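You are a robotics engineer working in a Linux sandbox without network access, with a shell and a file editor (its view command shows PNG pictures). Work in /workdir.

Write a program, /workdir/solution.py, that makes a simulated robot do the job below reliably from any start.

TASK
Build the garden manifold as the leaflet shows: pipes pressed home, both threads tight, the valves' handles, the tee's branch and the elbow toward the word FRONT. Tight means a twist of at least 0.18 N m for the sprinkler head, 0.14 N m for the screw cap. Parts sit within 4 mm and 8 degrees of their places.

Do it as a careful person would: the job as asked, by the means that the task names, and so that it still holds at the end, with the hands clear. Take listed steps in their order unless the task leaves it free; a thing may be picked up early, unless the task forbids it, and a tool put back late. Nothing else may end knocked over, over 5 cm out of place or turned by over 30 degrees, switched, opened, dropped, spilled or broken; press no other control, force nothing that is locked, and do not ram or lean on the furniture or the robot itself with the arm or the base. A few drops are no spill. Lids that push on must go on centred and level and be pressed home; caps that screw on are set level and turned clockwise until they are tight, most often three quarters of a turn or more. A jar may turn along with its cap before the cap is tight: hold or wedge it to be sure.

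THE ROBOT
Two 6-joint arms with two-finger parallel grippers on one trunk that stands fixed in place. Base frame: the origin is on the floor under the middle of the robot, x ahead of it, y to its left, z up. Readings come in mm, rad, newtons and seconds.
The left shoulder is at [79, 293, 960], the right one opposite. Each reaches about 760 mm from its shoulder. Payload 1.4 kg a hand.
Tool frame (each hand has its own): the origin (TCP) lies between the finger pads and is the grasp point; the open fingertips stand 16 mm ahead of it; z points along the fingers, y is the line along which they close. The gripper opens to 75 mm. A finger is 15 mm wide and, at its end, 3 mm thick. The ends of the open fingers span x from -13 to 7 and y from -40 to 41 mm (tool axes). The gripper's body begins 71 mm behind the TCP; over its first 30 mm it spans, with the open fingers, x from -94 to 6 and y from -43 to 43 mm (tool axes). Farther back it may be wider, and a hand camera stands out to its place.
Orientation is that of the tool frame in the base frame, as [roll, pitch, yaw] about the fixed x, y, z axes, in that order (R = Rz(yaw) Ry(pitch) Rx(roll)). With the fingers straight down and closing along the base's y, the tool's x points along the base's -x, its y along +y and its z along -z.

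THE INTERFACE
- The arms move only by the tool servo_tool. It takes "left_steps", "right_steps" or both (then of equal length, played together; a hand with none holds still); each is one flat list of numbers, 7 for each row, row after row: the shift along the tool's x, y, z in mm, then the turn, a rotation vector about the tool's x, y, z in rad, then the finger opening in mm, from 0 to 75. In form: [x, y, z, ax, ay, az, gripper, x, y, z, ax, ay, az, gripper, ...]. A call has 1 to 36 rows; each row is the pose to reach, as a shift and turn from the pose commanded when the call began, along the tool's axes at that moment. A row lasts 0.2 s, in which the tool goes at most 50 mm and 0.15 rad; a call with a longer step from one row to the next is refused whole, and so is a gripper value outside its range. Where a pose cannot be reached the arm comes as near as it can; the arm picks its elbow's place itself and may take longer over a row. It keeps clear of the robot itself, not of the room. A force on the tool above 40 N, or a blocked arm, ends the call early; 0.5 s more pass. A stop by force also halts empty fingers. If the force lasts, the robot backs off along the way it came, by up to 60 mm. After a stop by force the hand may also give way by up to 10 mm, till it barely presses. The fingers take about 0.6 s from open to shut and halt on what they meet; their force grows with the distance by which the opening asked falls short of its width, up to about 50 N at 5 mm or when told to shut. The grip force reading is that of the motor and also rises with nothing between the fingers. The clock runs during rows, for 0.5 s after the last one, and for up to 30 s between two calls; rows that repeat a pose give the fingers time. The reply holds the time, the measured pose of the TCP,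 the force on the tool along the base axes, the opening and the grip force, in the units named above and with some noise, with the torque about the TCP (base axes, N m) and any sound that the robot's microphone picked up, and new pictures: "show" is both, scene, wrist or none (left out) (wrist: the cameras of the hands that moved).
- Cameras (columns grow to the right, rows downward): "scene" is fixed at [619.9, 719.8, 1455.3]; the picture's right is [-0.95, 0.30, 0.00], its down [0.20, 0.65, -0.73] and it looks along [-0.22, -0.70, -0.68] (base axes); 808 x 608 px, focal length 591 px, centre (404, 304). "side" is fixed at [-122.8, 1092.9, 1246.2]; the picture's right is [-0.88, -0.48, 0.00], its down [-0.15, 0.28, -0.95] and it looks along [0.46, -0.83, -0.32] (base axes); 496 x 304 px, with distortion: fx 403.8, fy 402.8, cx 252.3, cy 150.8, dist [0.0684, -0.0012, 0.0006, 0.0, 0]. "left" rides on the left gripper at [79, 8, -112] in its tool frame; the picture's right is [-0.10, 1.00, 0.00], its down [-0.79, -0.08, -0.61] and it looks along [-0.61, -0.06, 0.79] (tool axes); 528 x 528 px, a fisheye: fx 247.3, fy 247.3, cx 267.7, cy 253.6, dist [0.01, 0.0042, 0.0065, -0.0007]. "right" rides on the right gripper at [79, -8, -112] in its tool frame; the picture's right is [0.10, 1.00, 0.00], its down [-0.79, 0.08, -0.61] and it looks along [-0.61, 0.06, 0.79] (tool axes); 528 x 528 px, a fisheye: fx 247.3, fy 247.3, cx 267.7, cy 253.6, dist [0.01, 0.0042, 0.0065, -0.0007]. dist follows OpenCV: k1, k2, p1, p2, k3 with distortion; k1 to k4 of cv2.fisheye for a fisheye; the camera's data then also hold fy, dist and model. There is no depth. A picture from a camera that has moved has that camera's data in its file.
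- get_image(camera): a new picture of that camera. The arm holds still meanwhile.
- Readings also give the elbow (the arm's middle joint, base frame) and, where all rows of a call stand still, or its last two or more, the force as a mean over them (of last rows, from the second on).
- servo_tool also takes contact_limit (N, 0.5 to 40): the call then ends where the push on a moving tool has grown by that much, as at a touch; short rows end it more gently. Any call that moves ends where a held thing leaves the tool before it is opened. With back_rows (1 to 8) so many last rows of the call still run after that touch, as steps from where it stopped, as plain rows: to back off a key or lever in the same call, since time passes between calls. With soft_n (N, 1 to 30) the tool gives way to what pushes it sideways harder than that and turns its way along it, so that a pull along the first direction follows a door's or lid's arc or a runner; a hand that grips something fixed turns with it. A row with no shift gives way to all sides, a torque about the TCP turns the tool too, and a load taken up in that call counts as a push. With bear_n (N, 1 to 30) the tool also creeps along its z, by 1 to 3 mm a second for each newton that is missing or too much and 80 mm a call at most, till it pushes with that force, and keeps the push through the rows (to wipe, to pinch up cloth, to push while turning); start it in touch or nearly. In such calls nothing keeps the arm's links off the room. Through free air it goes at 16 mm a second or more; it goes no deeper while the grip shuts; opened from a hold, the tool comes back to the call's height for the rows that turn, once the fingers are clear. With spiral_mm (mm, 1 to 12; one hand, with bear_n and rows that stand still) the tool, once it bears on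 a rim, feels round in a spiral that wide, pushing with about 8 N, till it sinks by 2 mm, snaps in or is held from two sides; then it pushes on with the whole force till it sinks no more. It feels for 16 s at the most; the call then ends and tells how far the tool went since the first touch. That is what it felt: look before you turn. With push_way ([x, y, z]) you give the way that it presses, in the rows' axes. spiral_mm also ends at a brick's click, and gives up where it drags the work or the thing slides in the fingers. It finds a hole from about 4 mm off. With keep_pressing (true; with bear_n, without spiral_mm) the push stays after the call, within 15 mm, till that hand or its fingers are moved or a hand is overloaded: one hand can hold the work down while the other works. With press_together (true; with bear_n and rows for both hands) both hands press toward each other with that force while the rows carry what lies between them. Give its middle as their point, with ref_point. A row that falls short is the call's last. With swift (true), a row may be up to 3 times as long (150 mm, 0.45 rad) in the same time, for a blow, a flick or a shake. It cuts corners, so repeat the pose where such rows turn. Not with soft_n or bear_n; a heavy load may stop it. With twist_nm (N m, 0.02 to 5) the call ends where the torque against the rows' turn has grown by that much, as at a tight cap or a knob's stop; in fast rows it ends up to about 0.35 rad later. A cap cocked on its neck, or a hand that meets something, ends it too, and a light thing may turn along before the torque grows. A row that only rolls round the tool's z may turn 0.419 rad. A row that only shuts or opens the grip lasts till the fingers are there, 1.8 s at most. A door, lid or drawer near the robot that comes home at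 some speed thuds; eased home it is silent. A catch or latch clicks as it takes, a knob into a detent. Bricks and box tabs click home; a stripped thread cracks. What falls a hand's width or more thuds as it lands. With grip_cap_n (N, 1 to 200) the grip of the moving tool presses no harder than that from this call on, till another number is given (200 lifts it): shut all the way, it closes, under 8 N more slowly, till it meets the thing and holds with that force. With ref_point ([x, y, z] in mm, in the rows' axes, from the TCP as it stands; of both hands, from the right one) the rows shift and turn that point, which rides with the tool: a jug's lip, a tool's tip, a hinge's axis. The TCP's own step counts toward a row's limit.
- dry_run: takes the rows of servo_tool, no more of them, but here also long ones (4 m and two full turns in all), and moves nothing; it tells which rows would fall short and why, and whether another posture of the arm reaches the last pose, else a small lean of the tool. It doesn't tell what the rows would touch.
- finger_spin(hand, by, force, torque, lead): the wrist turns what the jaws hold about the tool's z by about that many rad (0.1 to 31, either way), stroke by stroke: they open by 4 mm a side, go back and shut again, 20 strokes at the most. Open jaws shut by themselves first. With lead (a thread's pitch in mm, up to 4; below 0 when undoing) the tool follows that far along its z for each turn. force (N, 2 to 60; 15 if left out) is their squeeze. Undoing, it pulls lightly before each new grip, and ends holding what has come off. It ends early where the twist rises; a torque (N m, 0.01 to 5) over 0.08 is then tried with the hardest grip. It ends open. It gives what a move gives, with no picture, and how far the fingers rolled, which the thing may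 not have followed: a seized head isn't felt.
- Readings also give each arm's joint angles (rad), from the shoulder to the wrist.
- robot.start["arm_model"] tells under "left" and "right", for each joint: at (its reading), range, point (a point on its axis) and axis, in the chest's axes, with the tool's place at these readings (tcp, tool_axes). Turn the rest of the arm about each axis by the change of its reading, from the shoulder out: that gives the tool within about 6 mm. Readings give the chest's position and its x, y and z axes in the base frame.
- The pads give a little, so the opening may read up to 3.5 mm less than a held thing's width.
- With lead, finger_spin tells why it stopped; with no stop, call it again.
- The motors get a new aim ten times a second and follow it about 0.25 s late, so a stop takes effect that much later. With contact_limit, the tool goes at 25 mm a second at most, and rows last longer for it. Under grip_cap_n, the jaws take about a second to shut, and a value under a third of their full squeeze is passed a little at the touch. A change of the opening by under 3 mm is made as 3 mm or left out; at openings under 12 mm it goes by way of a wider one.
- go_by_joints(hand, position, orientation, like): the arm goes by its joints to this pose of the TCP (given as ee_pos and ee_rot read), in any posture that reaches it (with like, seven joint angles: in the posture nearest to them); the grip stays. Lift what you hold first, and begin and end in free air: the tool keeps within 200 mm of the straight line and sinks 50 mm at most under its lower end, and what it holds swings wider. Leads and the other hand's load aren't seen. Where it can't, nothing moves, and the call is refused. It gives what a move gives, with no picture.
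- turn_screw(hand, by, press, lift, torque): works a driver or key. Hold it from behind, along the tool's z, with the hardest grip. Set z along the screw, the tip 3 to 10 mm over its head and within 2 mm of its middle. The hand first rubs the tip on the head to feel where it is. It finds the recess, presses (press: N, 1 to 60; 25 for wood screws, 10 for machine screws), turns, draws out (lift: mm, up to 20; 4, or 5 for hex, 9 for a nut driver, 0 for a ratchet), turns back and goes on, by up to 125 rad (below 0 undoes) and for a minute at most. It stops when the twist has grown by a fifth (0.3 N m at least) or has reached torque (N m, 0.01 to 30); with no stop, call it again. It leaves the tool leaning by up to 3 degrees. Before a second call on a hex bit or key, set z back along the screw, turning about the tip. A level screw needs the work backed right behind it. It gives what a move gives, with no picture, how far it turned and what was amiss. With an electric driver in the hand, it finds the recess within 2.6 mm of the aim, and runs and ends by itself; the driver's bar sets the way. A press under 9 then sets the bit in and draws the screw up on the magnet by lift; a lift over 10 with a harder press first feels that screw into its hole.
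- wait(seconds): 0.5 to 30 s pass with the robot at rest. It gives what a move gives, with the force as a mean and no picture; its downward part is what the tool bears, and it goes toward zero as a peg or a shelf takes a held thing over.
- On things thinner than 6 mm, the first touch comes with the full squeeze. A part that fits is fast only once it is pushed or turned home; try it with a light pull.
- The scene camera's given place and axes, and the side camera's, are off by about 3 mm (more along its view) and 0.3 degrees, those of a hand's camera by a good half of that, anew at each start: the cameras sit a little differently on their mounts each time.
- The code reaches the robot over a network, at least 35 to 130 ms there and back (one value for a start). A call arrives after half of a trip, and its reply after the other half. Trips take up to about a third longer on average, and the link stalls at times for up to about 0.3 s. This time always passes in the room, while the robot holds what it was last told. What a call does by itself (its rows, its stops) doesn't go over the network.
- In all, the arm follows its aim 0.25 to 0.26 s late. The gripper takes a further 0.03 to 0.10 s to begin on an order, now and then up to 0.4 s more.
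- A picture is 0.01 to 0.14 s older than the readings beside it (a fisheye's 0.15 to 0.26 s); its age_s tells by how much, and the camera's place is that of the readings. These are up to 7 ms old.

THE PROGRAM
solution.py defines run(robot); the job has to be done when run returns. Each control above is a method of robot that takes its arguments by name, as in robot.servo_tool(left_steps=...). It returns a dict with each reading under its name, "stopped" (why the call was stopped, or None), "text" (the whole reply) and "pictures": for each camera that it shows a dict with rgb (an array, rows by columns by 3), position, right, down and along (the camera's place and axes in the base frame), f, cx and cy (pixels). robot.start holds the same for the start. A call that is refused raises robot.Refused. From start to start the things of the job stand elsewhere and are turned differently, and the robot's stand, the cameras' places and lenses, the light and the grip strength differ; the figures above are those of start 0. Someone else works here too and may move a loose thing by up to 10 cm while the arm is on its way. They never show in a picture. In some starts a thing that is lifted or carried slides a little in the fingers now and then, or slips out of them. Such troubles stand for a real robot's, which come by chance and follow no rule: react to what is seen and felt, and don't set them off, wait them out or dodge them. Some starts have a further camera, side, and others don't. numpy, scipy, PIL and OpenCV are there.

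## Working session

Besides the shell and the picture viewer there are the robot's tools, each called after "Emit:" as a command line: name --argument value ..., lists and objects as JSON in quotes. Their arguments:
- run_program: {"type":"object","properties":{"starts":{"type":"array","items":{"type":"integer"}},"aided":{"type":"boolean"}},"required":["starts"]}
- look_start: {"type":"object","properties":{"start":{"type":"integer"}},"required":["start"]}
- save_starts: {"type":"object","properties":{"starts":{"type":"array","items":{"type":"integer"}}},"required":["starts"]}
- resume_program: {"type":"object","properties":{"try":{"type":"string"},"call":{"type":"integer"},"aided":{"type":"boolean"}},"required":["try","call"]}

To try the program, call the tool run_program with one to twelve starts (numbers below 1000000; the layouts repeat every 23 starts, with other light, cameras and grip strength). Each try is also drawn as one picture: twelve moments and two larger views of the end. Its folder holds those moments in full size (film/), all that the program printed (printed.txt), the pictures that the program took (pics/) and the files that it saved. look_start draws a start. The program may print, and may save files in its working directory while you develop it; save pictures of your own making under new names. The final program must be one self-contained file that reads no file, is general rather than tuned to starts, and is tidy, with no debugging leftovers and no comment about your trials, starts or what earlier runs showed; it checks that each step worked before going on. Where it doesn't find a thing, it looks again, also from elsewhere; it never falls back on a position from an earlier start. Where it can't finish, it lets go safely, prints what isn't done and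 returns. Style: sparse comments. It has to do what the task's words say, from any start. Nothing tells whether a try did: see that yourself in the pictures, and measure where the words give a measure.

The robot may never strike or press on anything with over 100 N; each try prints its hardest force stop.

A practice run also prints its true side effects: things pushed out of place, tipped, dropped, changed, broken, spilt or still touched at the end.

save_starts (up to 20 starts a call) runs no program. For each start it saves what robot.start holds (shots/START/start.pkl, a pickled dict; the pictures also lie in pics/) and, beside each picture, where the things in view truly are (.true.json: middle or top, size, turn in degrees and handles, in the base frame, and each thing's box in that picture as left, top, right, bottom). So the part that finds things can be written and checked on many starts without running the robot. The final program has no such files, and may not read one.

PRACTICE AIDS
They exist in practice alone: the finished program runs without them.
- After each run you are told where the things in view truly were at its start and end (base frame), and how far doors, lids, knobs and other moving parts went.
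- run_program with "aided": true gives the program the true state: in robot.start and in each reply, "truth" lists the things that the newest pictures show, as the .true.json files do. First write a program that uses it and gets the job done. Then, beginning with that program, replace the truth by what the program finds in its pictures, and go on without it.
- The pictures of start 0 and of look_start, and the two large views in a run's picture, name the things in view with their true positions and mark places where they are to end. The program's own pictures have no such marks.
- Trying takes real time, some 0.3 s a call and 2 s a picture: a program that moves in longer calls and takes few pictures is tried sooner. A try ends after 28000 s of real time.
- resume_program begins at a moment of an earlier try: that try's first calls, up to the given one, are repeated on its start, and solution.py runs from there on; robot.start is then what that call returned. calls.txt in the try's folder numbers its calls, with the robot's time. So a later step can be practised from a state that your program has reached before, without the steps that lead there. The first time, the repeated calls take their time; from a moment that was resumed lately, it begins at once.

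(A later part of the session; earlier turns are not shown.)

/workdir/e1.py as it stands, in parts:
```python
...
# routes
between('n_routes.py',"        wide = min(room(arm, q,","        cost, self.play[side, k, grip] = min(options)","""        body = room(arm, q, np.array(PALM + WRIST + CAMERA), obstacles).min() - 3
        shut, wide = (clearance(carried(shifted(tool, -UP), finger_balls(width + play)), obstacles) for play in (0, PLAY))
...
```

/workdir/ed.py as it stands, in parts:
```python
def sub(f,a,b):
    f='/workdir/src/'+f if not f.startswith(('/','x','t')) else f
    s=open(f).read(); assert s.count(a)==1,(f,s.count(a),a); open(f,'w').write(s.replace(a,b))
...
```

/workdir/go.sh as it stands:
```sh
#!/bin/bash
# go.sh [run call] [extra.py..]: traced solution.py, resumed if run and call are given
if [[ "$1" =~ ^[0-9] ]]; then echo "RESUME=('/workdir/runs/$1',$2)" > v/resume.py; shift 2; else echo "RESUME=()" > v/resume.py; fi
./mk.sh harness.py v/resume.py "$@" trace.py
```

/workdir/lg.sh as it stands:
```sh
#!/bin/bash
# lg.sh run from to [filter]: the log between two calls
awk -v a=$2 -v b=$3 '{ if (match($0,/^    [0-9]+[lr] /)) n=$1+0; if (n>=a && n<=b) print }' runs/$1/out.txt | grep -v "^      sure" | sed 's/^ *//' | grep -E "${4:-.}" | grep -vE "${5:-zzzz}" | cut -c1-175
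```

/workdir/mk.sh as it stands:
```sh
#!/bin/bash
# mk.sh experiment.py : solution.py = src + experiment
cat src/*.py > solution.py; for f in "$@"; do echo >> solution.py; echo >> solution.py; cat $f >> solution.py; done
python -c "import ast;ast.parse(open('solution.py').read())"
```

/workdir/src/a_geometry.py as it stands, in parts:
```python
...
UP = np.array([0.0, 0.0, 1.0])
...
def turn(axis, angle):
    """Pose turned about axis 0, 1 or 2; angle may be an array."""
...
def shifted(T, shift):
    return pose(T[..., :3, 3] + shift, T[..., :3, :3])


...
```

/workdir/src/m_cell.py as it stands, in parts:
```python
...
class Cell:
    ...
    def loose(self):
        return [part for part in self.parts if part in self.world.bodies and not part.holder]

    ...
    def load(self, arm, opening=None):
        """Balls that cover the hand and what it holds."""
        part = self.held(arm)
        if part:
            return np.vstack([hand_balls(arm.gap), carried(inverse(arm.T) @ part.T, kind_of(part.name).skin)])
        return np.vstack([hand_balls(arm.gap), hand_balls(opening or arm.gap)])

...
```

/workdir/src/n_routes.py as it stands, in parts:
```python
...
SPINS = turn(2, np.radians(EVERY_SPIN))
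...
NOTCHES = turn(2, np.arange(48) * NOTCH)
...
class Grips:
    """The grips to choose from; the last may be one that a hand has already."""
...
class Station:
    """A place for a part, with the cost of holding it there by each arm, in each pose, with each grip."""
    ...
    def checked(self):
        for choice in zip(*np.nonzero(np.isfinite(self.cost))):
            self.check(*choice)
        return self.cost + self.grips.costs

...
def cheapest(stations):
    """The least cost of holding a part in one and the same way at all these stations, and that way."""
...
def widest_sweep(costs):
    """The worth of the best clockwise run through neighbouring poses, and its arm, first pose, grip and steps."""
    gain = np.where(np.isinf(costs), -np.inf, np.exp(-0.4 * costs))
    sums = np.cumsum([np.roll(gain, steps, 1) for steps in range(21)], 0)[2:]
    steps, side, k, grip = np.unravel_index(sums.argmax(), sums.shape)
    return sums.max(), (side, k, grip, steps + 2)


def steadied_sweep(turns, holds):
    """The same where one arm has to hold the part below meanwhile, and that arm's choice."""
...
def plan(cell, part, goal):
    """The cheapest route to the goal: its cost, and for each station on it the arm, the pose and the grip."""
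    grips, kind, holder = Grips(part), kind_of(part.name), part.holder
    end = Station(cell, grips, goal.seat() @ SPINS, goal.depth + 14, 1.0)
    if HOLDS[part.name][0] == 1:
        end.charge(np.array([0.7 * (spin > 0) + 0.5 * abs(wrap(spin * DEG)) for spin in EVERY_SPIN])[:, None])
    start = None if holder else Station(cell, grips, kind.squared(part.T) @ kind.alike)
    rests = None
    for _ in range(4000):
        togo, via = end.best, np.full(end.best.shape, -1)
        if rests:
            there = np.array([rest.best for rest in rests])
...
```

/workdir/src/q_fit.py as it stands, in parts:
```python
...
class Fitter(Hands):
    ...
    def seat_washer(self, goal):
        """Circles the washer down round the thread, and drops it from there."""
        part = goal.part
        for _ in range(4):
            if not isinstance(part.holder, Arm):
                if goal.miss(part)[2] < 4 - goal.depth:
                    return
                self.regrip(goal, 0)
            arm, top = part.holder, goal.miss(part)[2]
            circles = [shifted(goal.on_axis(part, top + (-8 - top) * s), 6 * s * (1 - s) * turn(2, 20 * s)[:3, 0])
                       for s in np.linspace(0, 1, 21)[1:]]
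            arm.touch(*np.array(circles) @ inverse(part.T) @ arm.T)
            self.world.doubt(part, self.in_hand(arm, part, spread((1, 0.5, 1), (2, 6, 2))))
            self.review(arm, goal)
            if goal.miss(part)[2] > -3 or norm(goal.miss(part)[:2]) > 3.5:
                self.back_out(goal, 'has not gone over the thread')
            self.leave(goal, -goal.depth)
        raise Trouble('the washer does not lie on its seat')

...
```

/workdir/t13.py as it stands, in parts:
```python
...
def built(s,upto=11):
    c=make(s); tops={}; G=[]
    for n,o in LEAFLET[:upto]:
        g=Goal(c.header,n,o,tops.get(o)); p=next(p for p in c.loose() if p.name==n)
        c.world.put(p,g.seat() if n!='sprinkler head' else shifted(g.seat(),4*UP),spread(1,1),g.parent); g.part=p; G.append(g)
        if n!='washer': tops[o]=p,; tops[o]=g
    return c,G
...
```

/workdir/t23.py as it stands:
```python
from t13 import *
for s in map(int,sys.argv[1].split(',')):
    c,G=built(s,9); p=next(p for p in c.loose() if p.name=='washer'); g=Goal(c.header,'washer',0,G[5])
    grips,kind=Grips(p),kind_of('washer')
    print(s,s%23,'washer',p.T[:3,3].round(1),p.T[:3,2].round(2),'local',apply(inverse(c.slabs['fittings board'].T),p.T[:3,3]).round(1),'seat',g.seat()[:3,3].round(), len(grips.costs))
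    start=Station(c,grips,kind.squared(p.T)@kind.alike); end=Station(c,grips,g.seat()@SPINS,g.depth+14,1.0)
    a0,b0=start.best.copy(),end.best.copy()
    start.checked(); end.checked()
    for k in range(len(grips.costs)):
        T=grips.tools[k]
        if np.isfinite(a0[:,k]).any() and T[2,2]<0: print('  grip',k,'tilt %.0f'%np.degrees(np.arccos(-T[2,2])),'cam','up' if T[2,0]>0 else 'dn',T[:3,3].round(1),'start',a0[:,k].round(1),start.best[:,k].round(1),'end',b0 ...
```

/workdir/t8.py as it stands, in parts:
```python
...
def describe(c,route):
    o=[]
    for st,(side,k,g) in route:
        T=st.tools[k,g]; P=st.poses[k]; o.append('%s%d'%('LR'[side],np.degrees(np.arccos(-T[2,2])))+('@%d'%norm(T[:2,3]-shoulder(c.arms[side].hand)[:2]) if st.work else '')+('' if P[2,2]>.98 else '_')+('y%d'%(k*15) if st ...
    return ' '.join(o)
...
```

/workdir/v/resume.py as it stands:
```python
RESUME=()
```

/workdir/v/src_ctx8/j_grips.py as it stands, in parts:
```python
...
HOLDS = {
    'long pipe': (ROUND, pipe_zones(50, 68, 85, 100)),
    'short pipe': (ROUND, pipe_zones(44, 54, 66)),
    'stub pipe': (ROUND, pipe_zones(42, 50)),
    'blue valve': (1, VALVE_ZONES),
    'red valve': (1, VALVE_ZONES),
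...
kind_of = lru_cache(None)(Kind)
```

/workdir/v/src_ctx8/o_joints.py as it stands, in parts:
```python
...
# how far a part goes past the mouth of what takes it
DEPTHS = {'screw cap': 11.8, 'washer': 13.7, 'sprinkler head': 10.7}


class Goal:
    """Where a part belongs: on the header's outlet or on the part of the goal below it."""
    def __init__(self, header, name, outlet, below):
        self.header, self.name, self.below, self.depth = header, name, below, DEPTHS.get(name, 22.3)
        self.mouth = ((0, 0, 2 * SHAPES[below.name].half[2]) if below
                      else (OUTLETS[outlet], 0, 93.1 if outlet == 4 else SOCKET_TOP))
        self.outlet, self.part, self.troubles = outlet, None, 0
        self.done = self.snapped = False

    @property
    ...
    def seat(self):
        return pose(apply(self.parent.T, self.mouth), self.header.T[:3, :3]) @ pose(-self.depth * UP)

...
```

```bash
cd /workdir && python - <<'E'
from ed import *
sub('o_joints.py',"""        self.outlet, self.part, self.troubles = outlet, None, 0
""","""        self.outlet, self.part, self.troubles = outlet, None, 0
        self.drop = 5.5 * (name == 'washer')
""") if False else None
print(open('ed.py').read())
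E
```

```text
def sub(f,a,b):
    f='/workdir/src/'+f if not f.startswith(('/','x','t')) else f
    s=open(f).read(); assert s.count(a)==1,(f,s.count(a),a); open(f,'w').write(s.replace(a,b))
def between(f,a,b,new):
    f='/workdir/src/'+f if not f.startswith(('/','x','t')) else f
    s=open(f).read(); i=s.index(a); j=s.index(b,i+1) if b else len(s); open(f,'w').write(s[:i]+new+s[j:])
```

```bash
cd /workdir && python - <<'E'
from ed import *
sub('o_joints.py',"""        self.outlet, self.part, self.troubles = outlet, None, 0
""","""        self.outlet, self.part, self.troubles, self.drop = outlet, None, 0, WASHER_DROP * (name == 'washer')
""")
sub('o_joints.py',"""DEPTHS = {'screw cap': 11.8, 'washer': 13.7, 'sprinkler head': 10.7}
""","""DEPTHS = {'screw cap': 11.8, 'washer': 13.7, 'sprinkler head': 10.7}
WASHER_DROP = 5.7
""")
sub('n_routes.py',"end = Station(cell, grips, goal.seat() @ SPINS, goal.depth + 14, 1.0)","end = Station(cell, grips, shifted(goal.seat(), goal.drop * UP) @ SPINS, goal.depth + 14, 1.0)")
sub('q_fit.py',"top + (-8 - top) * s)","top + (goal.drop - goal.depth - top) * s)")
E
./mk.sh; export OMP_NUM_THREADS=1 OPENBLAS_NUM_THREADS=1; sed -i 's/g.seat()@SPINS/shifted(g.seat(),g.drop*UP)@SPINS/' t23.py; cat > t24.py <<'E'
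from t13 import *
for s in map(int,sys.argv[1].split(',')):
    if s not in L: continue
    c,G=built(s,9); p=next(p for p in c.loose() if p.name=='washer'); g=Goal(c.header,'washer',0,G[5]); t=time.time()
    cost,route=plan(c,p,g); print(s,s%23,'%.1f'%cost,describe(c,route),'%.0fs'%(time.time()-t),g.seat()[:3,3].round(),flush=True)
E
python t24.py 46,47,48,49,50,51,52,53,54,55,56 > o1.txt & python t24.py 57,58,59,60,61,62,63,64,65,66,67,68 > o2.txt; wait; cat o1.txt o2.txt
```

```text
46 0 3.4 L49_ L67@499 0s [564. 218. 897.]
47 1 2.0 L37 L37@454 0s [515. 233. 897.]
48 2 1.9 R29 R30@551 0s [470.  75. 897.]
49 3 3.7 R36_ R52@660 1s [525. 181. 897.]
50 4 2.2 L45 L45@475 0s [536. 223. 897.]
51 5 0.8 R15 R14@414 1s [ 468. -213.  897.]
52 6 1.9 R30 R30@544 1s [406. 126. 897.]
53 7 1.3 L22 L22@378 1s [441. 291. 897.]
54 8 1.6 L29 L30@460 0s [524. 284. 897.]
55 9 2.7 R45 R45@615 0s [508. 133. 897.]
56 10 2.8 R44 R45@622 0s [520. 130. 897.]
57 11 4.1 R42_ R59@684 1s [567. 175. 897.]
58 12 2.3 R37 R37@585 0s [471. 125. 897.]
59 13 1.7 L30 L30@466 0s [530. 272. 897.]
60 14 2.8 R44 R45@622 0s [520. 130. 897.]
62 16 4.7 R15 R14 L22 L22@521 11s [570. 180. 897.]
63 17 1.8 R22 R22@544 1s [400. 128. 897.]
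64 18 4.1 R42_ R59@673 2s [540. 186. 897.]
65 19 1.8 R30 R30@530 1s [433.  82. 897.]
66 20 3.6 R36_ R52@636 1s [491. 180. 897.]
67 21 2.0 R30 R30@561 0s [431. 126. 897.]
68 22 2.6 L52 L52@438 0s [488. 174. 897.]
```

```bash
cd /workdir && export OMP_NUM_THREADS=1 OPENBLAS_NUM_THREADS=1; cat > t25.py <<'E'
from t13 import *
def how(c,st,side,k,g):
    T=st.tools[k,g]; return '%s%d%s'%('LR'[side],np.degrees(np.arccos(-T[2,2])),'u' if T[2,0]>0 else 'd')
for s in map(int,sys.argv[1].split(',')):
    if s not in L: continue
    t=time.time(); out=[]
    c,G=built(s,1); g=G[0]; turns=Station(c,Grips(g.part),g.seat()@NOTCHES,0,0.3,tilts=(0,100)); w,sw=widest_sweep(turns.checked())
    out.append('cap %.1f %s x%d'%(w,how(c,turns,*sw[:3]),sw[3]))
    c,G=built(s,11); g=G[10]; below=g.parent; turns=Station(c,Grips(g.part),g.seat()@NOTCHES,0,0.3,tilts=(0,100))
    holds=Station(c,Grips(below),below.T@kind_of(below.name).alike,0,tilts=(90,115)); w,sw,h=steadied_sweep(turns,holds)
    out.append('spr %.1f'%w+(' %s x%d hold %s'%(how(c,turns,*sw[:3]),sw[3],how(c,holds,*h)) if sw else ''))
    c,G=built(s,17)
    for g in G:
        if HOLDS[g.name][0]==1 or g.name in ('washer',):
            part=g.part; grips,poses=Grips(part),part.T@kind_of(part.name).alike[:HOLDS[part.name][0]]
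            if g.name=='washer': continue
            st=[Station(c,grips,poses@turn(2,turned),0,work,tilts=(0,100)) for turned,work in ((0,0),(0.15,2))]
            cost,ch=cheapest(st); out.append('%s %.1f %s'%(g.name[:4],cost,how(c,st[0],*ch)))
    print(s,s%23,'%.0fs'%(time.time()-t),'; '.join(out),flush=True)
E
python t25.py 46,47,48,49,50,51,52,53,54,55,56 > o1.txt 2>&1 & python t25.py 57,58,59,60,61,62,63,64,65,66,67,68 > o2.txt 2>&1; wait; cat o1.txt o2.txt
```

```text
46 0 21s cap 14.4 R30d x19; spr 1.7 R75d x6 hold L74u; blue 3.7 L59d; red  5.5 L82d; tee 4.1 R59d; elbo 2.9 L37d
47 1 28s cap 16.6 R7d x20; spr 1.7 R75d x6 hold L67u; blue 3.3 L59d; red  5.0 L82d; tee 3.6 R59d; elbo 1.8 L22d
48 2 32s cap 17.3 R0d x20; spr 6.8 R45d x16 hold L74u; blue 3.5 R59d; red  4.8 R75d; tee 2.5 R29u; elbo 1.5 R22d
49 3 27s cap 16.5 R7d x20; spr 2.5 R75d x8 hold L74u; blue 3.5 L59d; red  5.3 L82d; tee 3.3 R29u; elbo 2.6 L37d
50 4 24s cap 16.0 R14d x20; spr 1.8 R75d x6 hold L74u; blue 3.5 L59d; red  5.3 L82d; tee 3.8 R59d; elbo 2.3 L30d
51 5 39s cap 17.6 L0d x20; spr 2.3 L59d x6 hold R74u; blue 2.9 R59d; red  2.7 L37u; tee 2.1 L29u; elbo 1.2 R14d
52 6 40s cap 17.5 R0d x20; spr 7.0 R45d x16 hold L74u; blue 3.3 L59d; red  5.3 R75d; tee 2.4 R29u; elbo 1.4 R14d
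53 7 36s cap 16.7 R7d x20; spr 1.6 R75d x5 hold L74u; blue 3.0 L59d; red  4.7 L75d; tee 2.8 L29u; elbo 1.2 L14d
54 8 28s cap 16.1 R14d x20; spr 0.9 R82d x4 hold L74u; blue 3.3 L59d; red  5.0 L75d; tee 3.6 L37u; elbo 1.7 L22d
55 9 28s cap 16.9 R7d x20; spr 3.6 R45d x9 hold L74u; blue 3.6 L59d; red  5.1 R82d; tee 2.9 R29u; elbo 2.1 R30d
56 10 29s cap 16.5 R7d x20; spr 3.4 R59d x9 hold L74u; blue 3.8 L59d; red  5.2 R82d; tee 3.4 R59d; elbo 2.2 R30d
57 11 21s cap 14.3 R30d x19; spr 3.0 L30d x8 hold R112d; blue 4.0 L59d; red  5.9 R82d; tee 4.0 R59d; elbo 3.5 R45d
58 12 34s cap 17.5 R0d x20; spr 4.9 R45d x12 hold L74u; blue 3.4 L59d; red  4.9 R75d; tee 2.6 R29u; elbo 1.6 R22d
59 13 24s cap 15.4 R22d x20; spr 1.2 R75d x4 hold L74u; blue 3.4 L59d; red  5.1 L82d; tee 4.0 L59d; elbo 2.0 L22d
60 14 28s cap 16.5 R7d x20; spr 3.4 R59d x9 hold L74u; blue 3.8 L59d; red  5.2 R82d; tee 3.4 R59d; elbo 2.2 R30d
62 16 21s cap 15.2 R22d x20; spr 1.8 R75d x7 hold L67u; blue 3.9 L59d; red  5.8 L82d; tee 4.0 R59d; elbo 3.4 L45d
63 17 41s cap 17.4 R0d x20; spr 7.4 R45d x16 hold L74u; blue 3.3 L59d; red  5.3 R75d; tee 2.4 R29u; elbo 1.4 R22d
64 18 24s cap 16.0 R14d x20; spr 2.2 R75d x8 hold L67u; blue 3.7 L59d; red  5.5 L82d; tee 3.7 R59d; elbo 2.8 L37d
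65 19 39s cap 17.2 R0d x20; spr 8.7 L7d x20 hold R82u; blue 3.4 R59d; red  4.7 R75d; tee 2.5 R29u; elbo 1.4 R22d
66 20 32s cap 16.6 R7d x20; spr 3.1 R67d x9 hold L67u; blue 3.4 L59d; red  5.2 L82d; tee 3.2 R29u; elbo 2.3 L30d
67 21 38s cap 17.1 R7d x20; spr 6.5 R45d x15 hold L74u; blue 3.4 L59d; red  4.8 R75d; tee 2.7 R29u; elbo 1.5 R22d
68 22 32s cap 16.3 R7d x20; spr 3.4 R59d x9 hold L74u; blue 3.5 L59d; red  5.3 R82d; tee 3.5 R59d; elbo 2.4 R30d
```

```bash
cd /workdir && ./go.sh && free -m && df -h . | tail -1 && du -sh runs
```

```text
               total        used        free      shared  buff/cache   available
Mem:            3984         334        3671          13         207        3650
Swap:              0           0           0
/dev/vda        252G  4.4G   77G   6% /
2.6G	runs
```

Emit:
run_program --starts '[69,72,74,77,80,83,85,89]' --aided true

```text
start 69: the program ran to its end; ended at 1527 s after 617 calls; force stops 0; side effects: none; picture: runs/028_start69/film.png
truly, at the start (base frame, mm): manifold header middle [564.0, 48.0, 767.0], turned -90.0 degrees; threaded adaptor middle [486.0, -223.0, 752.0], turned -66.0 degrees; rubber washer middle [427.0, -256.0, 738.0], turned -90.0 degrees; blue-handled stop valve middle [602.0, -256.0, 768.0], turned -90.0 degrees; red-handled stop valve middle [602.0, -311.0, 768.0], turned -90.0 degrees; banded tee middle [611.0, -382.0, 768.0], turned 145.0 degrees; hose tail middle [519.0, -283.0, 756.0], turned -90.0 degrees; spout elbow middle [504.0, -338.0, 756.0], turned -90.0 degrees; stop end middle [465.0, -448.0, 733.0], turned 1.0 degrees; long pipe middle [594.0, 411.0, 786.0], turned -92.0 degrees; short pipe middle [531.0, 412.0, 769.0], turned -92.0 degrees;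 short pipe middle [480.0, 337.0, 740.0], turned 29.0 degrees; long pipe middle [559.0, 348.0, 786.0], turned -92.0 degrees; sprinkler head middle [427.0, -311.0, 751.0], turned -90.0 degrees; screw cap middle [521.0, -427.0, 736.0], turned 167.0 degrees; stub pipe middle [405.0, 416.0, 760.0], turned -92.0 degrees
truly, at the end (base frame, mm): manifold header middle [563.0, 48.0, 767.0], turned -91.0 degrees; threaded adaptor middle [566.0, 218.0, 885.0], turned -32.0 degrees; rubber washer middle [429.0, -259.0, 738.0], turned -89.0 degrees; blue-handled stop valve middle [555.0, 133.0, 866.0], turned -91.0 degrees; red-handled stop valve middle [554.0, 48.0, 866.0], turned -91.0 degrees; banded tee middle [547.0, -37.0, 901.0], turned -91.0 degrees; hose tail middle [519.0, -283.0, 756.0], turned -90.0 degrees; spout elbow middle [504.0, -338.0, 756.0], turned -90.0 degrees; stop end middle [465.0, -448.0, 733.0], turned 1.0 degrees; long pipe middle [561.0, -37.0, 828.0], turned -154.0 degrees; short pipe middle [564.0, 133.0, 810.0], turned -115.0 degrees; short pipe middle [563.0, 48.0, 810.0], turned 107.0 degrees; long pipe middle [566.0, 218.0, 828.0], turned -125.0 degrees; sprinkler head middle [427.0, -311.0, 751.0], turned -90.0 degrees; screw cap middle [560.0, -122.0, 811.0], turned -119.0 degrees; stub pipe middle [404.0, 416.0, 760.0], turned -92.0 degrees

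start 72: the program ran to its end; ended at 958 s after 383 calls; force stops 0; side effects: none; picture: runs/028_start72/film.png
truly, at the start (base frame, mm): manifold header middle [516.0, 11.0, 767.0], turned -93.0 degrees; threaded adaptor middle [362.0, -138.0, 738.0], turned -157.0 degrees; rubber washer middle [377.0, -306.0, 738.0], turned -90.0 degrees; blue-handled stop valve middle [552.0, -306.0, 768.0], turned -90.0 degrees; red-handled stop valve middle [552.0, -361.0, 768.0], turned -90.0 degrees; banded tee middle [548.0, -416.0, 768.0], turned -90.0 degrees; hose tail middle [422.0, -343.0, 756.0], turned 11.0 degrees; spout elbow middle [489.0, -381.0, 755.0], turned -58.0 degrees; stop end middle [442.0, -467.0, 744.0], turned 8.0 degrees; long pipe middle [567.0, 379.0, 786.0], turned -84.0 degrees; short pipe middle [494.0, 357.0, 740.0], turned 63.0 degrees; short pipe middle [478.0, 305.0, 769.0], turned -84.0 degrees; long pipe middle [541.0, 312.0, 786.0], turned -84.0 degrees; sprinkler head middle [377.0, -361.0, 751.0], turned -90.0 degrees; screw cap middle [342.0, -413.0, 738.0], turned 78.0 degrees; stub pipe middle [379.0, 360.0, 760.0], turned -84.0 degrees
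truly, at the end (base frame, mm): manifold header middle [515.0, 9.0, 767.0], turned -94.0 degrees; threaded adaptor middle [361.0, -138.0, 738.0], turned -156.0 degrees; rubber washer middle [377.0, -305.0, 738.0], turned -90.0 degrees; blue-handled stop valve middle [552.0, -305.0, 768.0], turned -90.0 degrees; red-handled stop valve middle [552.0, -360.0, 768.0], turned -90.0 degrees; banded tee middle [548.0, -415.0, 768.0], turned -90.0 degrees; hose tail middle [422.0, -343.0, 756.0], turned 11.0 degrees; spout elbow middle [489.0, -381.0, 755.0], turned -58.0 degrees; stop end middle [442.0, -467.0, 744.0], turned 8.0 degrees; long pipe middle [510.0, -75.0, 828.0], turned -137.0 degrees; short pipe middle [515.0, 9.0, 810.0], turned -157.0 degrees; short pipe middle [520.0, 94.0, 810.0], turned -109.0 degrees; long pipe middle [526.0, 179.0, 828.0], turned -114.0 degrees; sprinkler head middle [377.0, -360.0, 751.0], turned -90.0 degrees; screw cap middle [505.0, -160.0, 811.0], turned 58.0 degrees; stub pipe middle [379.0, 360.0, 760.0], turned -84.0 degrees

start 74: the program ran to its end; ended at 2437 s after 1062 calls; force stops 0; side effects: none; picture: runs/028_start74/film.png
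truly, at the start (base frame, mm): manifold header middle [410.0, -53.0, 767.0], turned 110.0 degrees; threaded adaptor middle [419.0, -328.0, 752.0], turned -90.0 degrees; rubber washer middle [327.0, -356.0, 738.0], turned -90.0 degrees; blue-handled stop valve middle [521.0, -343.0, 768.0], turned -67.0 degrees; red-handled stop valve middle [502.0, -411.0, 768.0], turned -90.0 degrees; banded tee middle [498.0, -466.0, 768.0], turned -90.0 degrees; hose tail middle [419.0, -383.0, 756.0], turned -90.0 degrees; spout elbow middle [404.0, -438.0, 756.0], turned -90.0 degrees; stop end middle [360.0, -513.0, 744.0], turned -134.0 degrees; long pipe middle [529.0, 327.0, 786.0], turned -81.0 degrees; short pipe middle [466.0, 316.0, 769.0], turned -81.0 degrees; short pipe middle [458.0, 224.0, 740.0], turned 80.0 degrees; long pipe middle [507.0, 258.0, 786.0], turned -81.0 degrees; sprinkler head middle [327.0, -411.0, 751.0], turned -90.0 degrees; screw cap middle [437.0, -526.0, 737.0], turned -29.0 degrees; stub pipe middle [342.0, 296.0, 760.0], turned -81.0 degrees
truly, at the end (base frame, mm): manifold header middle [412.0, -55.0, 767.0], turned 109.0 degrees; threaded adaptor middle [469.0, -215.0, 885.0], turned -135.0 degrees; rubber washer middle [469.0, -215.0, 896.0], turned -29.0 degrees; blue-handled stop valve middle [449.0, -132.0, 866.0], turned 110.0 degrees; red-handled stop valve middle [421.0, -52.0, 866.0], turned 109.0 degrees; banded tee middle [397.0, 29.0, 901.0], turned 105.0 degrees; hose tail middle [440.0, -135.0, 947.0], turned -26.0 degrees; spout elbow middle [512.0, 10.0, 734.0], turned -42.0 degrees; stop end middle [360.0, -513.0, 744.0], turned -134.0 degrees; long pipe middle [384.0, 25.0, 828.0], turned -120.0 degrees; short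 pipe middle [440.0, -135.0, 810.0], turned -117.0 degrees; short pipe middle [412.0, -55.0, 810.0], turned 79.0 degrees; long pipe middle [468.0, -215.0, 828.0], turned -121.0 degrees; sprinkler head middle [469.0, -215.0, 920.0], turned -70.0 degrees; screw cap middle [356.0, 106.0, 811.0], turned 106.0 degrees; stub pipe middle [385.0, 26.0, 947.0], turned -120.0 degrees

start 77: the program ran to its end; ended at 2238 s after 1041 calls; force stops 0; side effects: spout elbow is still touched; picture: runs/028_start77/film.png
truly, at the start (base frame, mm): manifold header middle [509.0, 115.0, 767.0], turned -95.0 degrees; threaded adaptor middle [378.0, -100.0, 743.0], turned -50.0 degrees; rubber washer middle [377.0, -206.0, 738.0], turned -90.0 degrees; blue-handled stop valve middle [552.0, -206.0, 768.0], turned -90.0 degrees; red-handled stop valve middle [552.0, -261.0, 768.0], turned -90.0 degrees; banded tee middle [548.0, -316.0, 768.0], turned -90.0 degrees; hose tail middle [469.0, -233.0, 756.0], turned -90.0 degrees; spout elbow middle [454.0, -288.0, 756.0], turned -90.0 degrees; stop end middle [365.0, -319.0, 744.0], turned 167.0 degrees; long pipe middle [544.0, 460.0, 786.0], turned -90.0 degrees; short pipe middle [481.0, 460.0, 769.0], turned -90.0 degrees; short pipe middle [448.0, 396.0, 769.0], turned -90.0 degrees; long pipe middle [511.0, 396.0, 786.0], turned -90.0 degrees; sprinkler head middle [377.0, -261.0, 751.0], turned -90.0 degrees; screw cap middle [404.0, -377.0, 736.0], turned -150.0 degrees; stub pipe middle [355.0, 459.0, 760.0], turned -90.0 degrees
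truly, at the end (base frame, mm): manifold header middle [507.0, 116.0, 767.0], turned -96.0 degrees; threaded adaptor middle [525.0, 285.0, 885.0], turned 12.0 degrees; rubber washer middle [525.0, 285.0, 896.0], turned -75.0 degrees; blue-handled stop valve middle [507.0, 201.0, 866.0], turned -93.0 degrees; red-handled stop valve middle [498.0, 117.0, 866.0], turned -97.0 degrees; banded tee middle [484.0, 33.0, 901.0], turned -96.0 degrees; hose tail middle [516.0, 200.0, 947.0], turned -51.0 degrees; spout elbow middle [263.0, -453.0, 1031.0], turned -89.0 degrees; stop end middle [365.0, -318.0, 744.0], turned 167.0 degrees; long pipe middle [497.0, 32.0, 828.0], turned -141.0 degrees; short pipe middle [507.0, 116.0, 810.0], turned -120.0 degrees; short pipe middle [516.0, 201.0, 810.0], turned -103.0 degrees; long pipe middle [525.0, 285.0, 828.0], turned -111.0 degrees; sprinkler head middle [525.0, 285.0, 920.0], turned -66.0 degrees; screw cap middle [488.0, -53.0, 811.0], turned -30.0 degrees; stub pipe middle [516.0, 201.0, 912.0], turned -112.0 degrees

start 80: the program ran to its end; ended at 2533 s after 921 calls; force stops 1, the hardest at 119 N; side effects: none; picture: runs/028_start80/film.png
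truly, at the start (base frame, mm): manifold header middle [573.0, 5.0, 767.0], turned -88.0 degrees; threaded adaptor middle [473.0, -206.0, 743.0], turned 11.0 degrees; rubber washer middle [427.0, -306.0, 738.0], turned -90.0 degrees; blue-handled stop valve middle [602.0, -306.0, 768.0], turned -90.0 degrees; red-handled stop valve middle [602.0, -361.0, 768.0], turned -90.0 degrees; banded tee middle [598.0, -416.0, 768.0], turned -90.0 degrees; hose tail middle [519.0, -333.0, 756.0], turned -90.0 degrees; spout elbow middle [504.0, -388.0, 756.0], turned -90.0 degrees; stop end middle [519.0, -443.0, 744.0], turned -90.0 degrees; long pipe middle [614.0, 362.0, 786.0], turned -94.0 degrees; short pipe middle [551.0, 367.0, 769.0], turned -94.0 degrees; short pipe middle [534.0, 300.0, 740.0], turned 99.0 degrees; long pipe middle [577.0, 301.0, 786.0], turned -94.0 degrees; sprinkler head middle [435.0, -375.0, 744.0], turned 15.0 degrees; screw cap middle [460.0, -451.0, 738.0], turned -130.0 degrees; stub pipe middle [425.0, 375.0, 760.0], turned -94.0 degrees
truly, at the end (base frame, mm):

start 83: the program ran to its end; ended at 1153 s after 473 calls; force stops 0; side effects: none; picture: runs/028_start83/film.png
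truly, at the start (base frame, mm): manifold header middle [520.0, -40.0, 767.0], turned -90.0 degrees; threaded adaptor middle [414.0, -252.0, 743.0], turned -154.0 degrees; rubber washer middle [377.0, -356.0, 738.0], turned -90.0 degrees; blue-handled stop valve middle [552.0, -356.0, 768.0], turned -90.0 degrees; red-handled stop valve middle [552.0, -411.0, 768.0], turned -90.0 degrees; banded tee middle [548.0, -466.0, 768.0], turned -90.0 degrees; hose tail middle [491.0, -366.0, 756.0], turned -20.0 degrees; spout elbow middle [454.0, -438.0, 756.0], turned -90.0 degrees; stop end middle [430.0, -484.0, 744.0], turned -94.0 degrees; long pipe middle [541.0, 325.0, 786.0], turned -84.0 degrees; short pipe middle [478.0, 318.0, 769.0], turned -84.0 degrees; short pipe middle [451.0, 251.0, 769.0], turned -84.0 degrees; long pipe middle [514.0, 258.0, 786.0], turned -84.0 degrees; sprinkler head middle [377.0, -411.0, 751.0], turned -90.0 degrees; screw cap middle [365.0, -504.0, 738.0], turned 60.0 degrees; stub pipe middle [352.0, 306.0, 760.0], turned -84.0 degrees
truly, at the end (base frame, mm): manifold header middle [520.0, -40.0, 767.0], turned -90.0 degrees; threaded adaptor middle [520.0, 130.0, 885.0], turned -105.0 degrees; rubber washer middle [380.0, -354.0, 738.0], turned -89.0 degrees; blue-handled stop valve middle [511.0, 44.0, 866.0], turned -90.0 degrees; red-handled stop valve middle [511.0, -40.0, 866.0], turned -90.0 degrees; banded tee middle [506.0, -126.0, 901.0], turned -89.0 degrees; hose tail middle [491.0, -366.0, 756.0], turned -20.0 degrees; spout elbow middle [454.0, -438.0, 756.0], turned -90.0 degrees; stop end middle [430.0, -484.0, 744.0], turned -94.0 degrees; long pipe middle [520.0, -125.0, 828.0], turned -103.0 degrees;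 short pipe middle [520.0, -40.0, 810.0], turned -125.0 degrees; short pipe middle [520.0, 45.0, 810.0], turned -102.0 degrees; long pipe middle [520.0, 130.0, 828.0], turned -93.0 degrees; sprinkler head middle [377.0, -411.0, 751.0], turned -90.0 degrees; screw cap middle [520.0, -210.0, 811.0], turned 89.0 degrees; stub pipe middle [352.0, 306.0, 760.0], turned -84.0 degrees

start 85: the program ran to its end; ended at 880 s after 244 calls; force stops 0; side effects: none; picture: runs/028_start85/film.png
truly, at the start (base frame, mm): manifold header middle [570.0, 10.0, 767.0], turned -90.0 degrees; threaded adaptor middle [460.0, -191.0, 743.0], turned 162.0 degrees; rubber washer middle [427.0, -305.0, 738.0], turned -90.0 degrees; blue-handled stop valve middle [602.0, -305.0, 768.0], turned -90.0 degrees; red-handled stop valve middle [602.0, -360.0, 768.0], turned -90.0 degrees; banded tee middle [598.0, -415.0, 768.0], turned -90.0 degrees; hose tail middle [519.0, -333.0, 756.0], turned -90.0 degrees; spout elbow middle [493.0, -421.0, 742.0], turned 113.0 degrees; stop end middle [567.0, -461.0, 744.0], turned 81.0 degrees; long pipe middle [590.0, 375.0, 786.0], turned -87.0 degrees; short pipe middle [512.0, 389.0, 740.0], turned -36.0 degrees; short pipe middle [498.0, 306.0, 769.0], turned -87.0 degrees; long pipe middle [561.0, 309.0, 786.0], turned -87.0 degrees; sprinkler head middle [427.0, -360.0, 751.0], turned -90.0 degrees; screw cap middle [417.0, -465.0, 738.0], turned 69.0 degrees; stub pipe middle [402.0, 365.0, 760.0], turned -87.0 degrees
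truly, at the end (base frame, mm): manifold header middle [578.0, 11.0, 767.0], turned -92.0 degrees; threaded adaptor middle [460.0, -191.0, 743.0], turned 162.0 degrees; rubber washer middle [427.0, -305.0, 738.0], turned -90.0 degrees; blue-handled stop valve middle [602.0, -305.0, 768.0], turned -90.0 degrees; red-handled stop valve middle [602.0, -360.0, 768.0], turned -90.0 degrees; banded tee middle [598.0, -415.0, 768.0], turned -90.0 degrees; hose tail middle [519.0, -333.0, 756.0], turned -90.0 degrees; spout elbow middle [493.0, -421.0, 742.0], turned 111.0 degrees; stop end middle [567.0, -461.0, 744.0], turned 81.0 degrees; long pipe middle [590.0, 375.0, 786.0], turned -87.0 degrees; short pipe middle [512.0, 389.0, 740.0], turned -36.0 degrees; short pipe middle [498.0, 306.0, 769.0], turned -87.0 degrees; long pipe middle [561.0, 309.0, 786.0], turned -87.0 degrees; sprinkler head middle [427.0, -360.0, 751.0], turned -90.0 degrees; screw cap middle [572.0, -159.0, 811.0], turned 127.0 degrees; stub pipe middle [402.0, 365.0, 760.0], turned -87.0 degrees

start 89: the program ran to its end; ended at 3018 s after 1193 calls; force stops 0; side effects: none; picture: runs/028_start89/film.png
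truly, at the start (base frame, mm): manifold header middle [497.0, 10.0, 767.0], turned -88.0 degrees; threaded adaptor middle [358.0, -252.0, 752.0], turned -14.0 degrees; rubber washer middle [377.0, -305.0, 738.0], turned -90.0 degrees; blue-handled stop valve middle [552.0, -305.0, 768.0], turned -90.0 degrees; red-handled stop valve middle [552.0, -360.0, 768.0], turned -90.0 degrees; banded tee middle [548.0, -416.0, 768.0], turned -90.0 degrees; hose tail middle [439.0, -299.0, 756.0], turned 66.0 degrees; spout elbow middle [454.0, -388.0, 756.0], turned -90.0 degrees; stop end middle [469.0, -443.0, 744.0], turned -90.0 degrees; long pipe middle [561.0, 356.0, 786.0], turned -92.0 degrees; short pipe middle [498.0, 357.0, 769.0], turned -92.0 degrees; short pipe middle [463.0, 294.0, 769.0], turned -92.0 degrees; long pipe middle [526.0, 293.0, 786.0], turned -92.0 degrees; sprinkler head middle [396.0, -370.0, 744.0], turned -3.0 degrees; screw cap middle [354.0, -450.0, 738.0], turned 118.0 degrees; stub pipe middle [372.0, 361.0, 760.0], turned -92.0 degrees
truly, at the end (base frame, mm): manifold header middle [516.0, 18.0, 767.0], turned -92.0 degrees; threaded adaptor middle [521.0, 187.0, 885.0], turned -2.0 degrees; rubber washer middle [521.0, 187.0, 896.0], turned -70.0 degrees; blue-handled stop valve middle [519.0, 112.0, 866.0], turned -180.0 degrees; red-handled stop valve middle [507.0, 18.0, 866.0], turned -92.0 degrees; banded tee middle [500.0, -67.0, 901.0], turned -92.0 degrees; hose tail middle [519.0, 102.0, 947.0], turned 109.0 degrees; spout elbow middle [502.0, 18.0, 946.0], turned -94.0 degrees; stop end middle [513.0, -68.0, 969.0], turned -47.0 degrees; long pipe middle [513.0, -67.0, 828.0], turned -149.0 degrees; short pipe middle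 [516.0, 18.0, 810.0], turned -139.0 degrees; short pipe middle [519.0, 102.0, 810.0], turned -131.0 degrees; long pipe middle [521.0, 187.0, 828.0], turned -114.0 degrees; sprinkler head middle [521.0, 187.0, 920.0], turned 91.0 degrees; screw cap middle [510.0, -152.0, 811.0], turned 175.0 degrees; stub pipe middle [519.0, 103.0, 912.0], turned 167.0 degrees
```

```bash
cd /workdir; for s in 69 72 74 77 80 83 85 89; do echo "== $s"; grep -E "TROUBLE|Stopped|END|Traceback|Error|STOP" runs/028_start$s/out.txt | cut -c1-150 | awk '{k=$0; gsub(/[0-9]+/,"",k); if (k==last) {n++} else { if (n) print "   (x" n " more)"; n=0; print } last=k }'; done
```

```text
== 69
!!TROUBLE enter 551 the washer is not seen between the fingers
   (x1 more)
!!TROUBLE put_away 565 no way to set down the washer
!!TROUBLE enter 573 the washer is not seen between the fingers
!!TROUBLE put_away 578 no way to set down the washer
!!TROUBLE enter 586 the washer is not seen between the fingers
!!TROUBLE put_away 591 no way to set down the washer
!!TROUBLE enter 599 the washer is not seen between the fingers
!!TROUBLE put_away 604 no way to set down the washer
   (x1 more)
!!TROUBLE install 616 no way to bring the washer to its place
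Stopped: no way to bring the washer to its place.
!!TROUBLE put_away 616 no way to set down the washer
END calls 617 clock 1526.9 cpu 247
== 72
!!TROUBLE reach_for 337 the right hand has met something
   (x11 more)
Stopped: the right hand has met something.
END calls 383 clock 957.8 cpu 240
== 74
!!TROUBLE enter 379 the short pipe does not go into its place
!!TROUBLE leave 1048 the elbow is not seen in its place
!!TROUBLE reach_for 1055 the elbow is not where it was
!!TROUBLE find_header 1062 no clear way for the right arm
   (x8 more)
Stopped: no clear way for the right arm.
!!TROUBLE withdraw 1062 no clear way for the right arm
Stopped: no clear way for the right arm.
END calls 1062 clock 2437.1 cpu 360
== 77
    408r pulse24<press g24.2 F(-3 -3 0) Tz-0.06 miss(3.1 0.5 -16.8) lean2.1 askew-0.0 STOP stopped in row 9 (right hand): the arm was blocked; the com
!!TROUBLE enter 1040 out of reach of the right arm
   (x1 more)
!!TROUBLE put_away 1040 no way to set down the elbow
!!TROUBLE enter 1040 out of reach of the right arm
!!TROUBLE put_away 1040 no way to set down the elbow
!!TROUBLE enter 1040 out of reach of the right arm
!!TROUBLE put_away 1040 no way to set down the elbow
!!TROUBLE enter 1040 out of reach of the right arm
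!!TROUBLE put_away 1040 no way to set down the elbow
!!TROUBLE enter 1040 out of reach of the right arm
!!TROUBLE put_away 1040 no way to set down the elbow
!!TROUBLE enter 1040 out of reach of the right arm
Stopped: out of reach of the right arm.
!!TROUBLE put_away 1040 no way to set down the elbow
END calls 1041 clock 2238.0 cpu 303
== 80
!!TROUBLE reach_for 211 the long pipe is not where it was
   (x1 more)
!!TROUBLE reach_for 256 the short pipe is not where it was
!!TROUBLE enter 390 the short pipe does not go into its place
    682r let_go<leave g38.9 F(1 1 2) Tz-0.02 miss(-0.3 -0.1 -22.3) lean0.8 askew-0.3 STOP stopped in row 1 (right hand): the force on the tool passed 
!!TROUBLE reach_for 744 the washer is not where it was
   (x1 more)
!!TROUBLE seat_washer 871 the washer has not gone over the thread
   (x1 more)
!!TROUBLE put_away 898 no way to set down the washer
    901l travel<find_header g29.0 F(1 0 -0) Tz0.03 hand(7.1 0.4 8.0) s7 STOP stopped in row 16 (left hand): the held thing left the tool; the commande
!!TROUBLE find_header 901 the left arm was stopped on its way
!!TROUBLE find_header 905 the header was not found
!!TROUBLE enter 919 the washer is not seen between the fingers
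Stopped: the washer is not seen between the fingers.
!!TROUBLE put_away 919 no way to set down the washer
END calls 921 clock 2532.9 cpu 504
== 83
!!TROUBLE put_away 472 no way to set down the washer
   (x4 more)
!!TROUBLE install 472 no way to bring the washer to its place
Stopped: no way to bring the washer to its place.
!!TROUBLE put_away 472 no way to set down the washer
END calls 473 clock 1153.0 cpu 216
== 85
!!TROUBLE install 243 no way to bring the long pipe to its place
Stopped: no way to bring the long pipe to its place.
END calls 244 clock 880.4 cpu 745
== 89
!!TROUBLE reach_for 245 the short pipe is not where it was
!!TROUBLE reach_for 280 the long pipe is not where it was
!!TROUBLE enter 552 the left hand has met something
   (x1 more)
!!TROUBLE enter 970 no clear way for the left arm
   (x1 more)
!!TROUBLE regrip 1115 no way to take hold of the blue valve
   (x11 more)
Stopped: no way to take hold of the blue valve.
END calls 1193 clock 3018.0 cpu 482
```

```bash
cd /workdir && ./lg.sh 028_start80 660 690; python - <<'E'
import pickle,numpy as np
np.set_printoptions(precision=1,suppress=True,linewidth=170)
log=pickle.load(open('runs/028_start80/tape.pkl','rb'))
for n in range(676,685):
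    name,args,r=log[n][:3]
    st=np.array(args.get('right_steps',args.get('left_steps'))).reshape(-1,7)
    print(n,len(st),st[-1],np.array(r['right_ee_pos']),np.array(r['right_wrist_force']),r['right_finger_gap'],r['stopped'], np.abs(st[:,:3]).max(0))
print(log[682][2]['text'][:900])
E
```

```text
660r touch<enter g23.1 F(-1 -1 6) Tz-0.02 miss(-4.2 -0.6 -1.8) lean1.5 askew0.0
661r _go2<enter g23.1 F(1 1 1) Tz-0.02 miss(-8.3 -2.5 -0.7) lean0.8 askew0.4
662r watch<review g23.1 F(0 1 1) Tz-0.03 miss(-9.0 -2.8 0.3) lean0.6 askew-0.8 hand(36.2 3.1 11.8) s63 T(-1.8 3.1 0.6) t0 y-90.0 |82 T(1.1 3.5 1.3) t0 y-89.0
663l second_look<watch g74.9 F(-0 -0 -0) Tz0.02 miss(-9.0 -2.8 0.1) lean0.5 askew-0.7 hand(36.2 3.1 12.0) s53 T(-2.3 2.7 0.8) t0 y-90.0 |58 T(0.4 3.1 1.3) t0 y-89.0
664r _go2<enter g23.1 F(0 -0 2) Tz-0.01 miss(-11.8 -4.7 -0.1) lean1.0 askew-0.3 hand(36.2 3.0 12.0) s67 T(-2.0 2.5 1.0) t1 y-89.0 |82 T(0.4 3.2 1.3) t0 y-89.0
665l second_look<enter g74.9 F(-0 1 -0) Tz-0.01 miss(-11.8 -4.8 -0.1) lean1.0 askew-0.3 hand(36.2 3.0 12.0) s49 T(-2.0 2.5 0.9) t1 y-89.0 |65 T(0.4 3.2 1.3) t0 y-89.0
666r _go2<enter g23.1 F(-3 -1 8) Tz-0.05 miss(-5.0 -2.1 -2.8) lean0.3 askew0.1
667r _go2<enter g23.1 F(-3 -2 9) Tz-0.01 miss(-4.4 -2.0 -2.7) lean0.3 askew0.0
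668r _go2<enter g23.1 F(-1 -1 9) Tz0.01 miss(-4.4 -1.6 -2.8) lean0.3 askew0.1
669r touch<enter g23.1 F(-1 0 6) Tz-0.02 miss(-4.6 -0.7 -1.9) lean0.4 askew0.2
670r _go2<enter g23.1 F(-2 -2 11) Tz-0.04 miss(-4.2 -0.8 -3.2) lean0.4 askew0.1
671r _go2<enter g23.1 F(-3 -2 11) Tz-0.05 miss(-4.6 0.2 -3.1) lean0.4 askew0.2
672r _go2<enter g23.1 F(-2 -1 11) Tz-0.02 miss(-4.3 -0.1 -3.5) lean0.4 askew0.1
673r touch<enter g23.1 F(-2 -2 7) Tz-0.05 miss(-4.0 -0.9 -2.5) lean0.6 askew0.1
674r _go2<enter g23.1 F(-4 -2 12) Tz-0.06 miss(-3.4 0.1 -3.5) lean0.6 askew0.1
675r _go2<enter g23.1 F(-2 -1 14) Tz-0.05 miss(-2.6 -0.1 -3.8) lean0.8 askew0.1
676r _go2<enter g23.1 F(-5 -1 13) Tz-0.06 miss(-1.5 -0.7 -3.9) lean0.8 askew0.0
677r touch<enter g23.1 F(-2 -1 10) Tz-0.02 miss(-1.4 -0.4 -3.0) lean1.0 askew0.1
>press_home #677 t=1632 
678r touch<sink g23.1 F(-1 -1 12) Tz-0.01 miss(1.9 1.8 -29.4) lean0.2 askew0.1
679r review_guided<sink g23.1 F(-1 -1 10) Tz-0.04 miss(0.5 0.1 -25.5) lean1.9 askew-0.3 hand(36.4 3.0 9.4) s63 T(-1.6 1.8 3.4) t1 y-89.0 |72 T(1.8 2.9 1.4) t0 y-89.0
680l second_look<review_guided g74.9 F(-0 0 1) Tz0.00 miss(-0.0 -0.1 -24.7) lean1.6 askew-0.3 hand(36.5 2.9 8.7) s43 T(-1.6 2.3 2.7) t1 y-89.0 |42 T(1.1 3.0 1.4) t0 y-89.0
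>leave #680 t=1637 
681r touch<leave g23.1 F(-4 -2 13) Tz0.03 miss(-0.0 -0.7 -25.8) lean1.6 askew-0.3
682r let_go<leave g38.9 F(1 1 2) Tz-0.02 miss(-0.3 -0.1 -22.3) lean0.8 askew-0.3 STOP stopped in row 1 (right hand): the force on the tool passed its limit at 119 N (the readi
683r _go2<let_go g38.9 F(3 2 0) Tz0.04 miss(-0.3 -0.1 -23.3) lean0.3 askew0.4 s57 T(-1.8 3.1 1.4) t0 y-88.0 |83 T(0.6 3.2 1.4) t0 y-89.0
684l second_look<leave g74.9 F(-0 -0 -0) Tz0.00 miss(-0.3 -0.1 -23.5) lean0.4 askew0.4 s30 T(-1.8 2.8 1.6) t0 y-88.0 |60 T(0.6 3.0 1.4) t0 y-89.0
fitted red valve True sure 39 miss (-0.2 -0.1 -23.6) askew 0.3  T(-2.1 2.7 1.7) t0 y-88.0 |  T(0.6 3.0 1.4) t0 y-89.0
>install #684 t=1643 == tee
>grab #684 t=1643 tee R at(607 -420 729) axis(0.0 0.0 1.0) tilt37 reach560 grip(0 0 42) cost0.4 play16
>reach_for #684 t=1643 
685l travel<park g74.9 F(0 -1 -0) Tz0.03
686r travel<reach_for g42.9 F(0 -1 -0) Tz0.00 s56 T(3.4 3.9 0.0) t0 y-90.0
687r _go2<reach_for g42.9 F(-3 0 0) Tz0.00 s46 T(3.7 3.9 -0.1) t0 y-90.0
688r _go2<close_in g42.9 F(-2 0 0) Tz0.00 s51 T(3.7 3.9 -0.1) t0 y-90.0
689r pinch<grasp g26.1 F(-2 0 0) Tz-0.01
690r pinch<grasp g26.1 F(-0 1 1) Tz0.00
676 10 [ 2.3 -0.9  2.3  0.   0.  -0.   0. ] [585.8   6.2 915.7] [-5.  -1.1 12.6] 23.1 None [3.9 4.5 9.9]
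677 2 [-14.    2.5 -17.6  -0.   -0.    0.    0. ] [585.8   6.2 916.7] [-1.5 -0.7  9.6] 23.1 None [14.   2.5 17.6]
678 9 [19.8 -1.5 27.9  0.   0.  -0.   0. ] [590.7   8.  890.2] [-1.4 -0.9 11.7] 23.1 None [19.8  1.5 27.9]
679 3 [0. 0. 0. 0. 0. 0. 0.] [590.7   8.  890.2] [-1.3 -0.7 10.4] 23.1 None [0. 0. 0.]
680 3 [ 0.  0.  0.  0.  0.  0. 75.] [590.7   8.  890.2] [-1.8 -0.9 10.4] 23.1 None [0. 0. 0.]
681 2 [ 2.4  3.9  7.  -0.  -0.  -0.   0. ] [589.2  10.2 889.7] [-3.6 -1.7 13.1] 23.1 None [2.4 3.9 7. ]
682 1 [ 0.   0.   0.   0.   0.   0.  39.1] [581.1   5.3 847.1] [1.1 0.8 2. ] 38.9 stopped in row 1 (right hand): the force on the tool passed its limit at 119 N (the readings are from after the stop); the commanded pose is now the measured one [0. 0. 0.]
683 7 [-12.7   4.7 -46.2  -0.   -0.    0.   39.1] [570.    1.9 884.4] [2.7 1.5 0.4] 38.9 None [13.3  4.7 46.2]
684 3 [ 0.  0.  0.  0.  0.  0. 75.] [569.9   1.9 884.4] [3.3 1.7 1.4] 38.9 None [0. 0. 0.]
clock: 1639.6
left_ee_pos: [501.2, 113.2, 990.1]
left_ee_rot: [-3.133, 1.087, 2.026]
left_wrist_force: [-0.9, -0.2, -0.2]
left_mean force: [0.47, 0.07, -0.37]
left_wrist_torque: [0.03, 0.0, -0.05]
left_finger_gap: 74.9
left_grasp_force: 0.1
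left_joint angles: [0.185, 0.279, 0.0, 1.765, 0.255, 0.775, -0.562]
left_elbow: [151.0, 283.0, 1213.9]
right_ee_pos: [581.1, 5.3, 847.1]
right_ee_rot: [3.087, 0.523, -2.749]
right_wrist_force: [1.1, 0.8, 2.0]
right_mean force: [-1.98, -1.02, 9.91]
right_wrist_torque: [-0.01, -0.04, -0.02]
right_finger_gap: 38.9
right_grasp_force: 0.1
right_joint angles: [0.525, 1.267, 0.0, 0.394, 0.955, 1.583, 0.115]
right_elbow: [295.0, -164.2, 1039.0]
right joints allow a turn about the tool's z of: [1.92, -2.094]
chest position: [-0.0, 0.1, 959.9]
chest axes: [[1.0, 0.0, 0.0], [0.0, 1.0, 0.0], [0.0, 0.0, 1.0]]
stops so far: 1, the hardest at 119 N
stopped in row 1 
```

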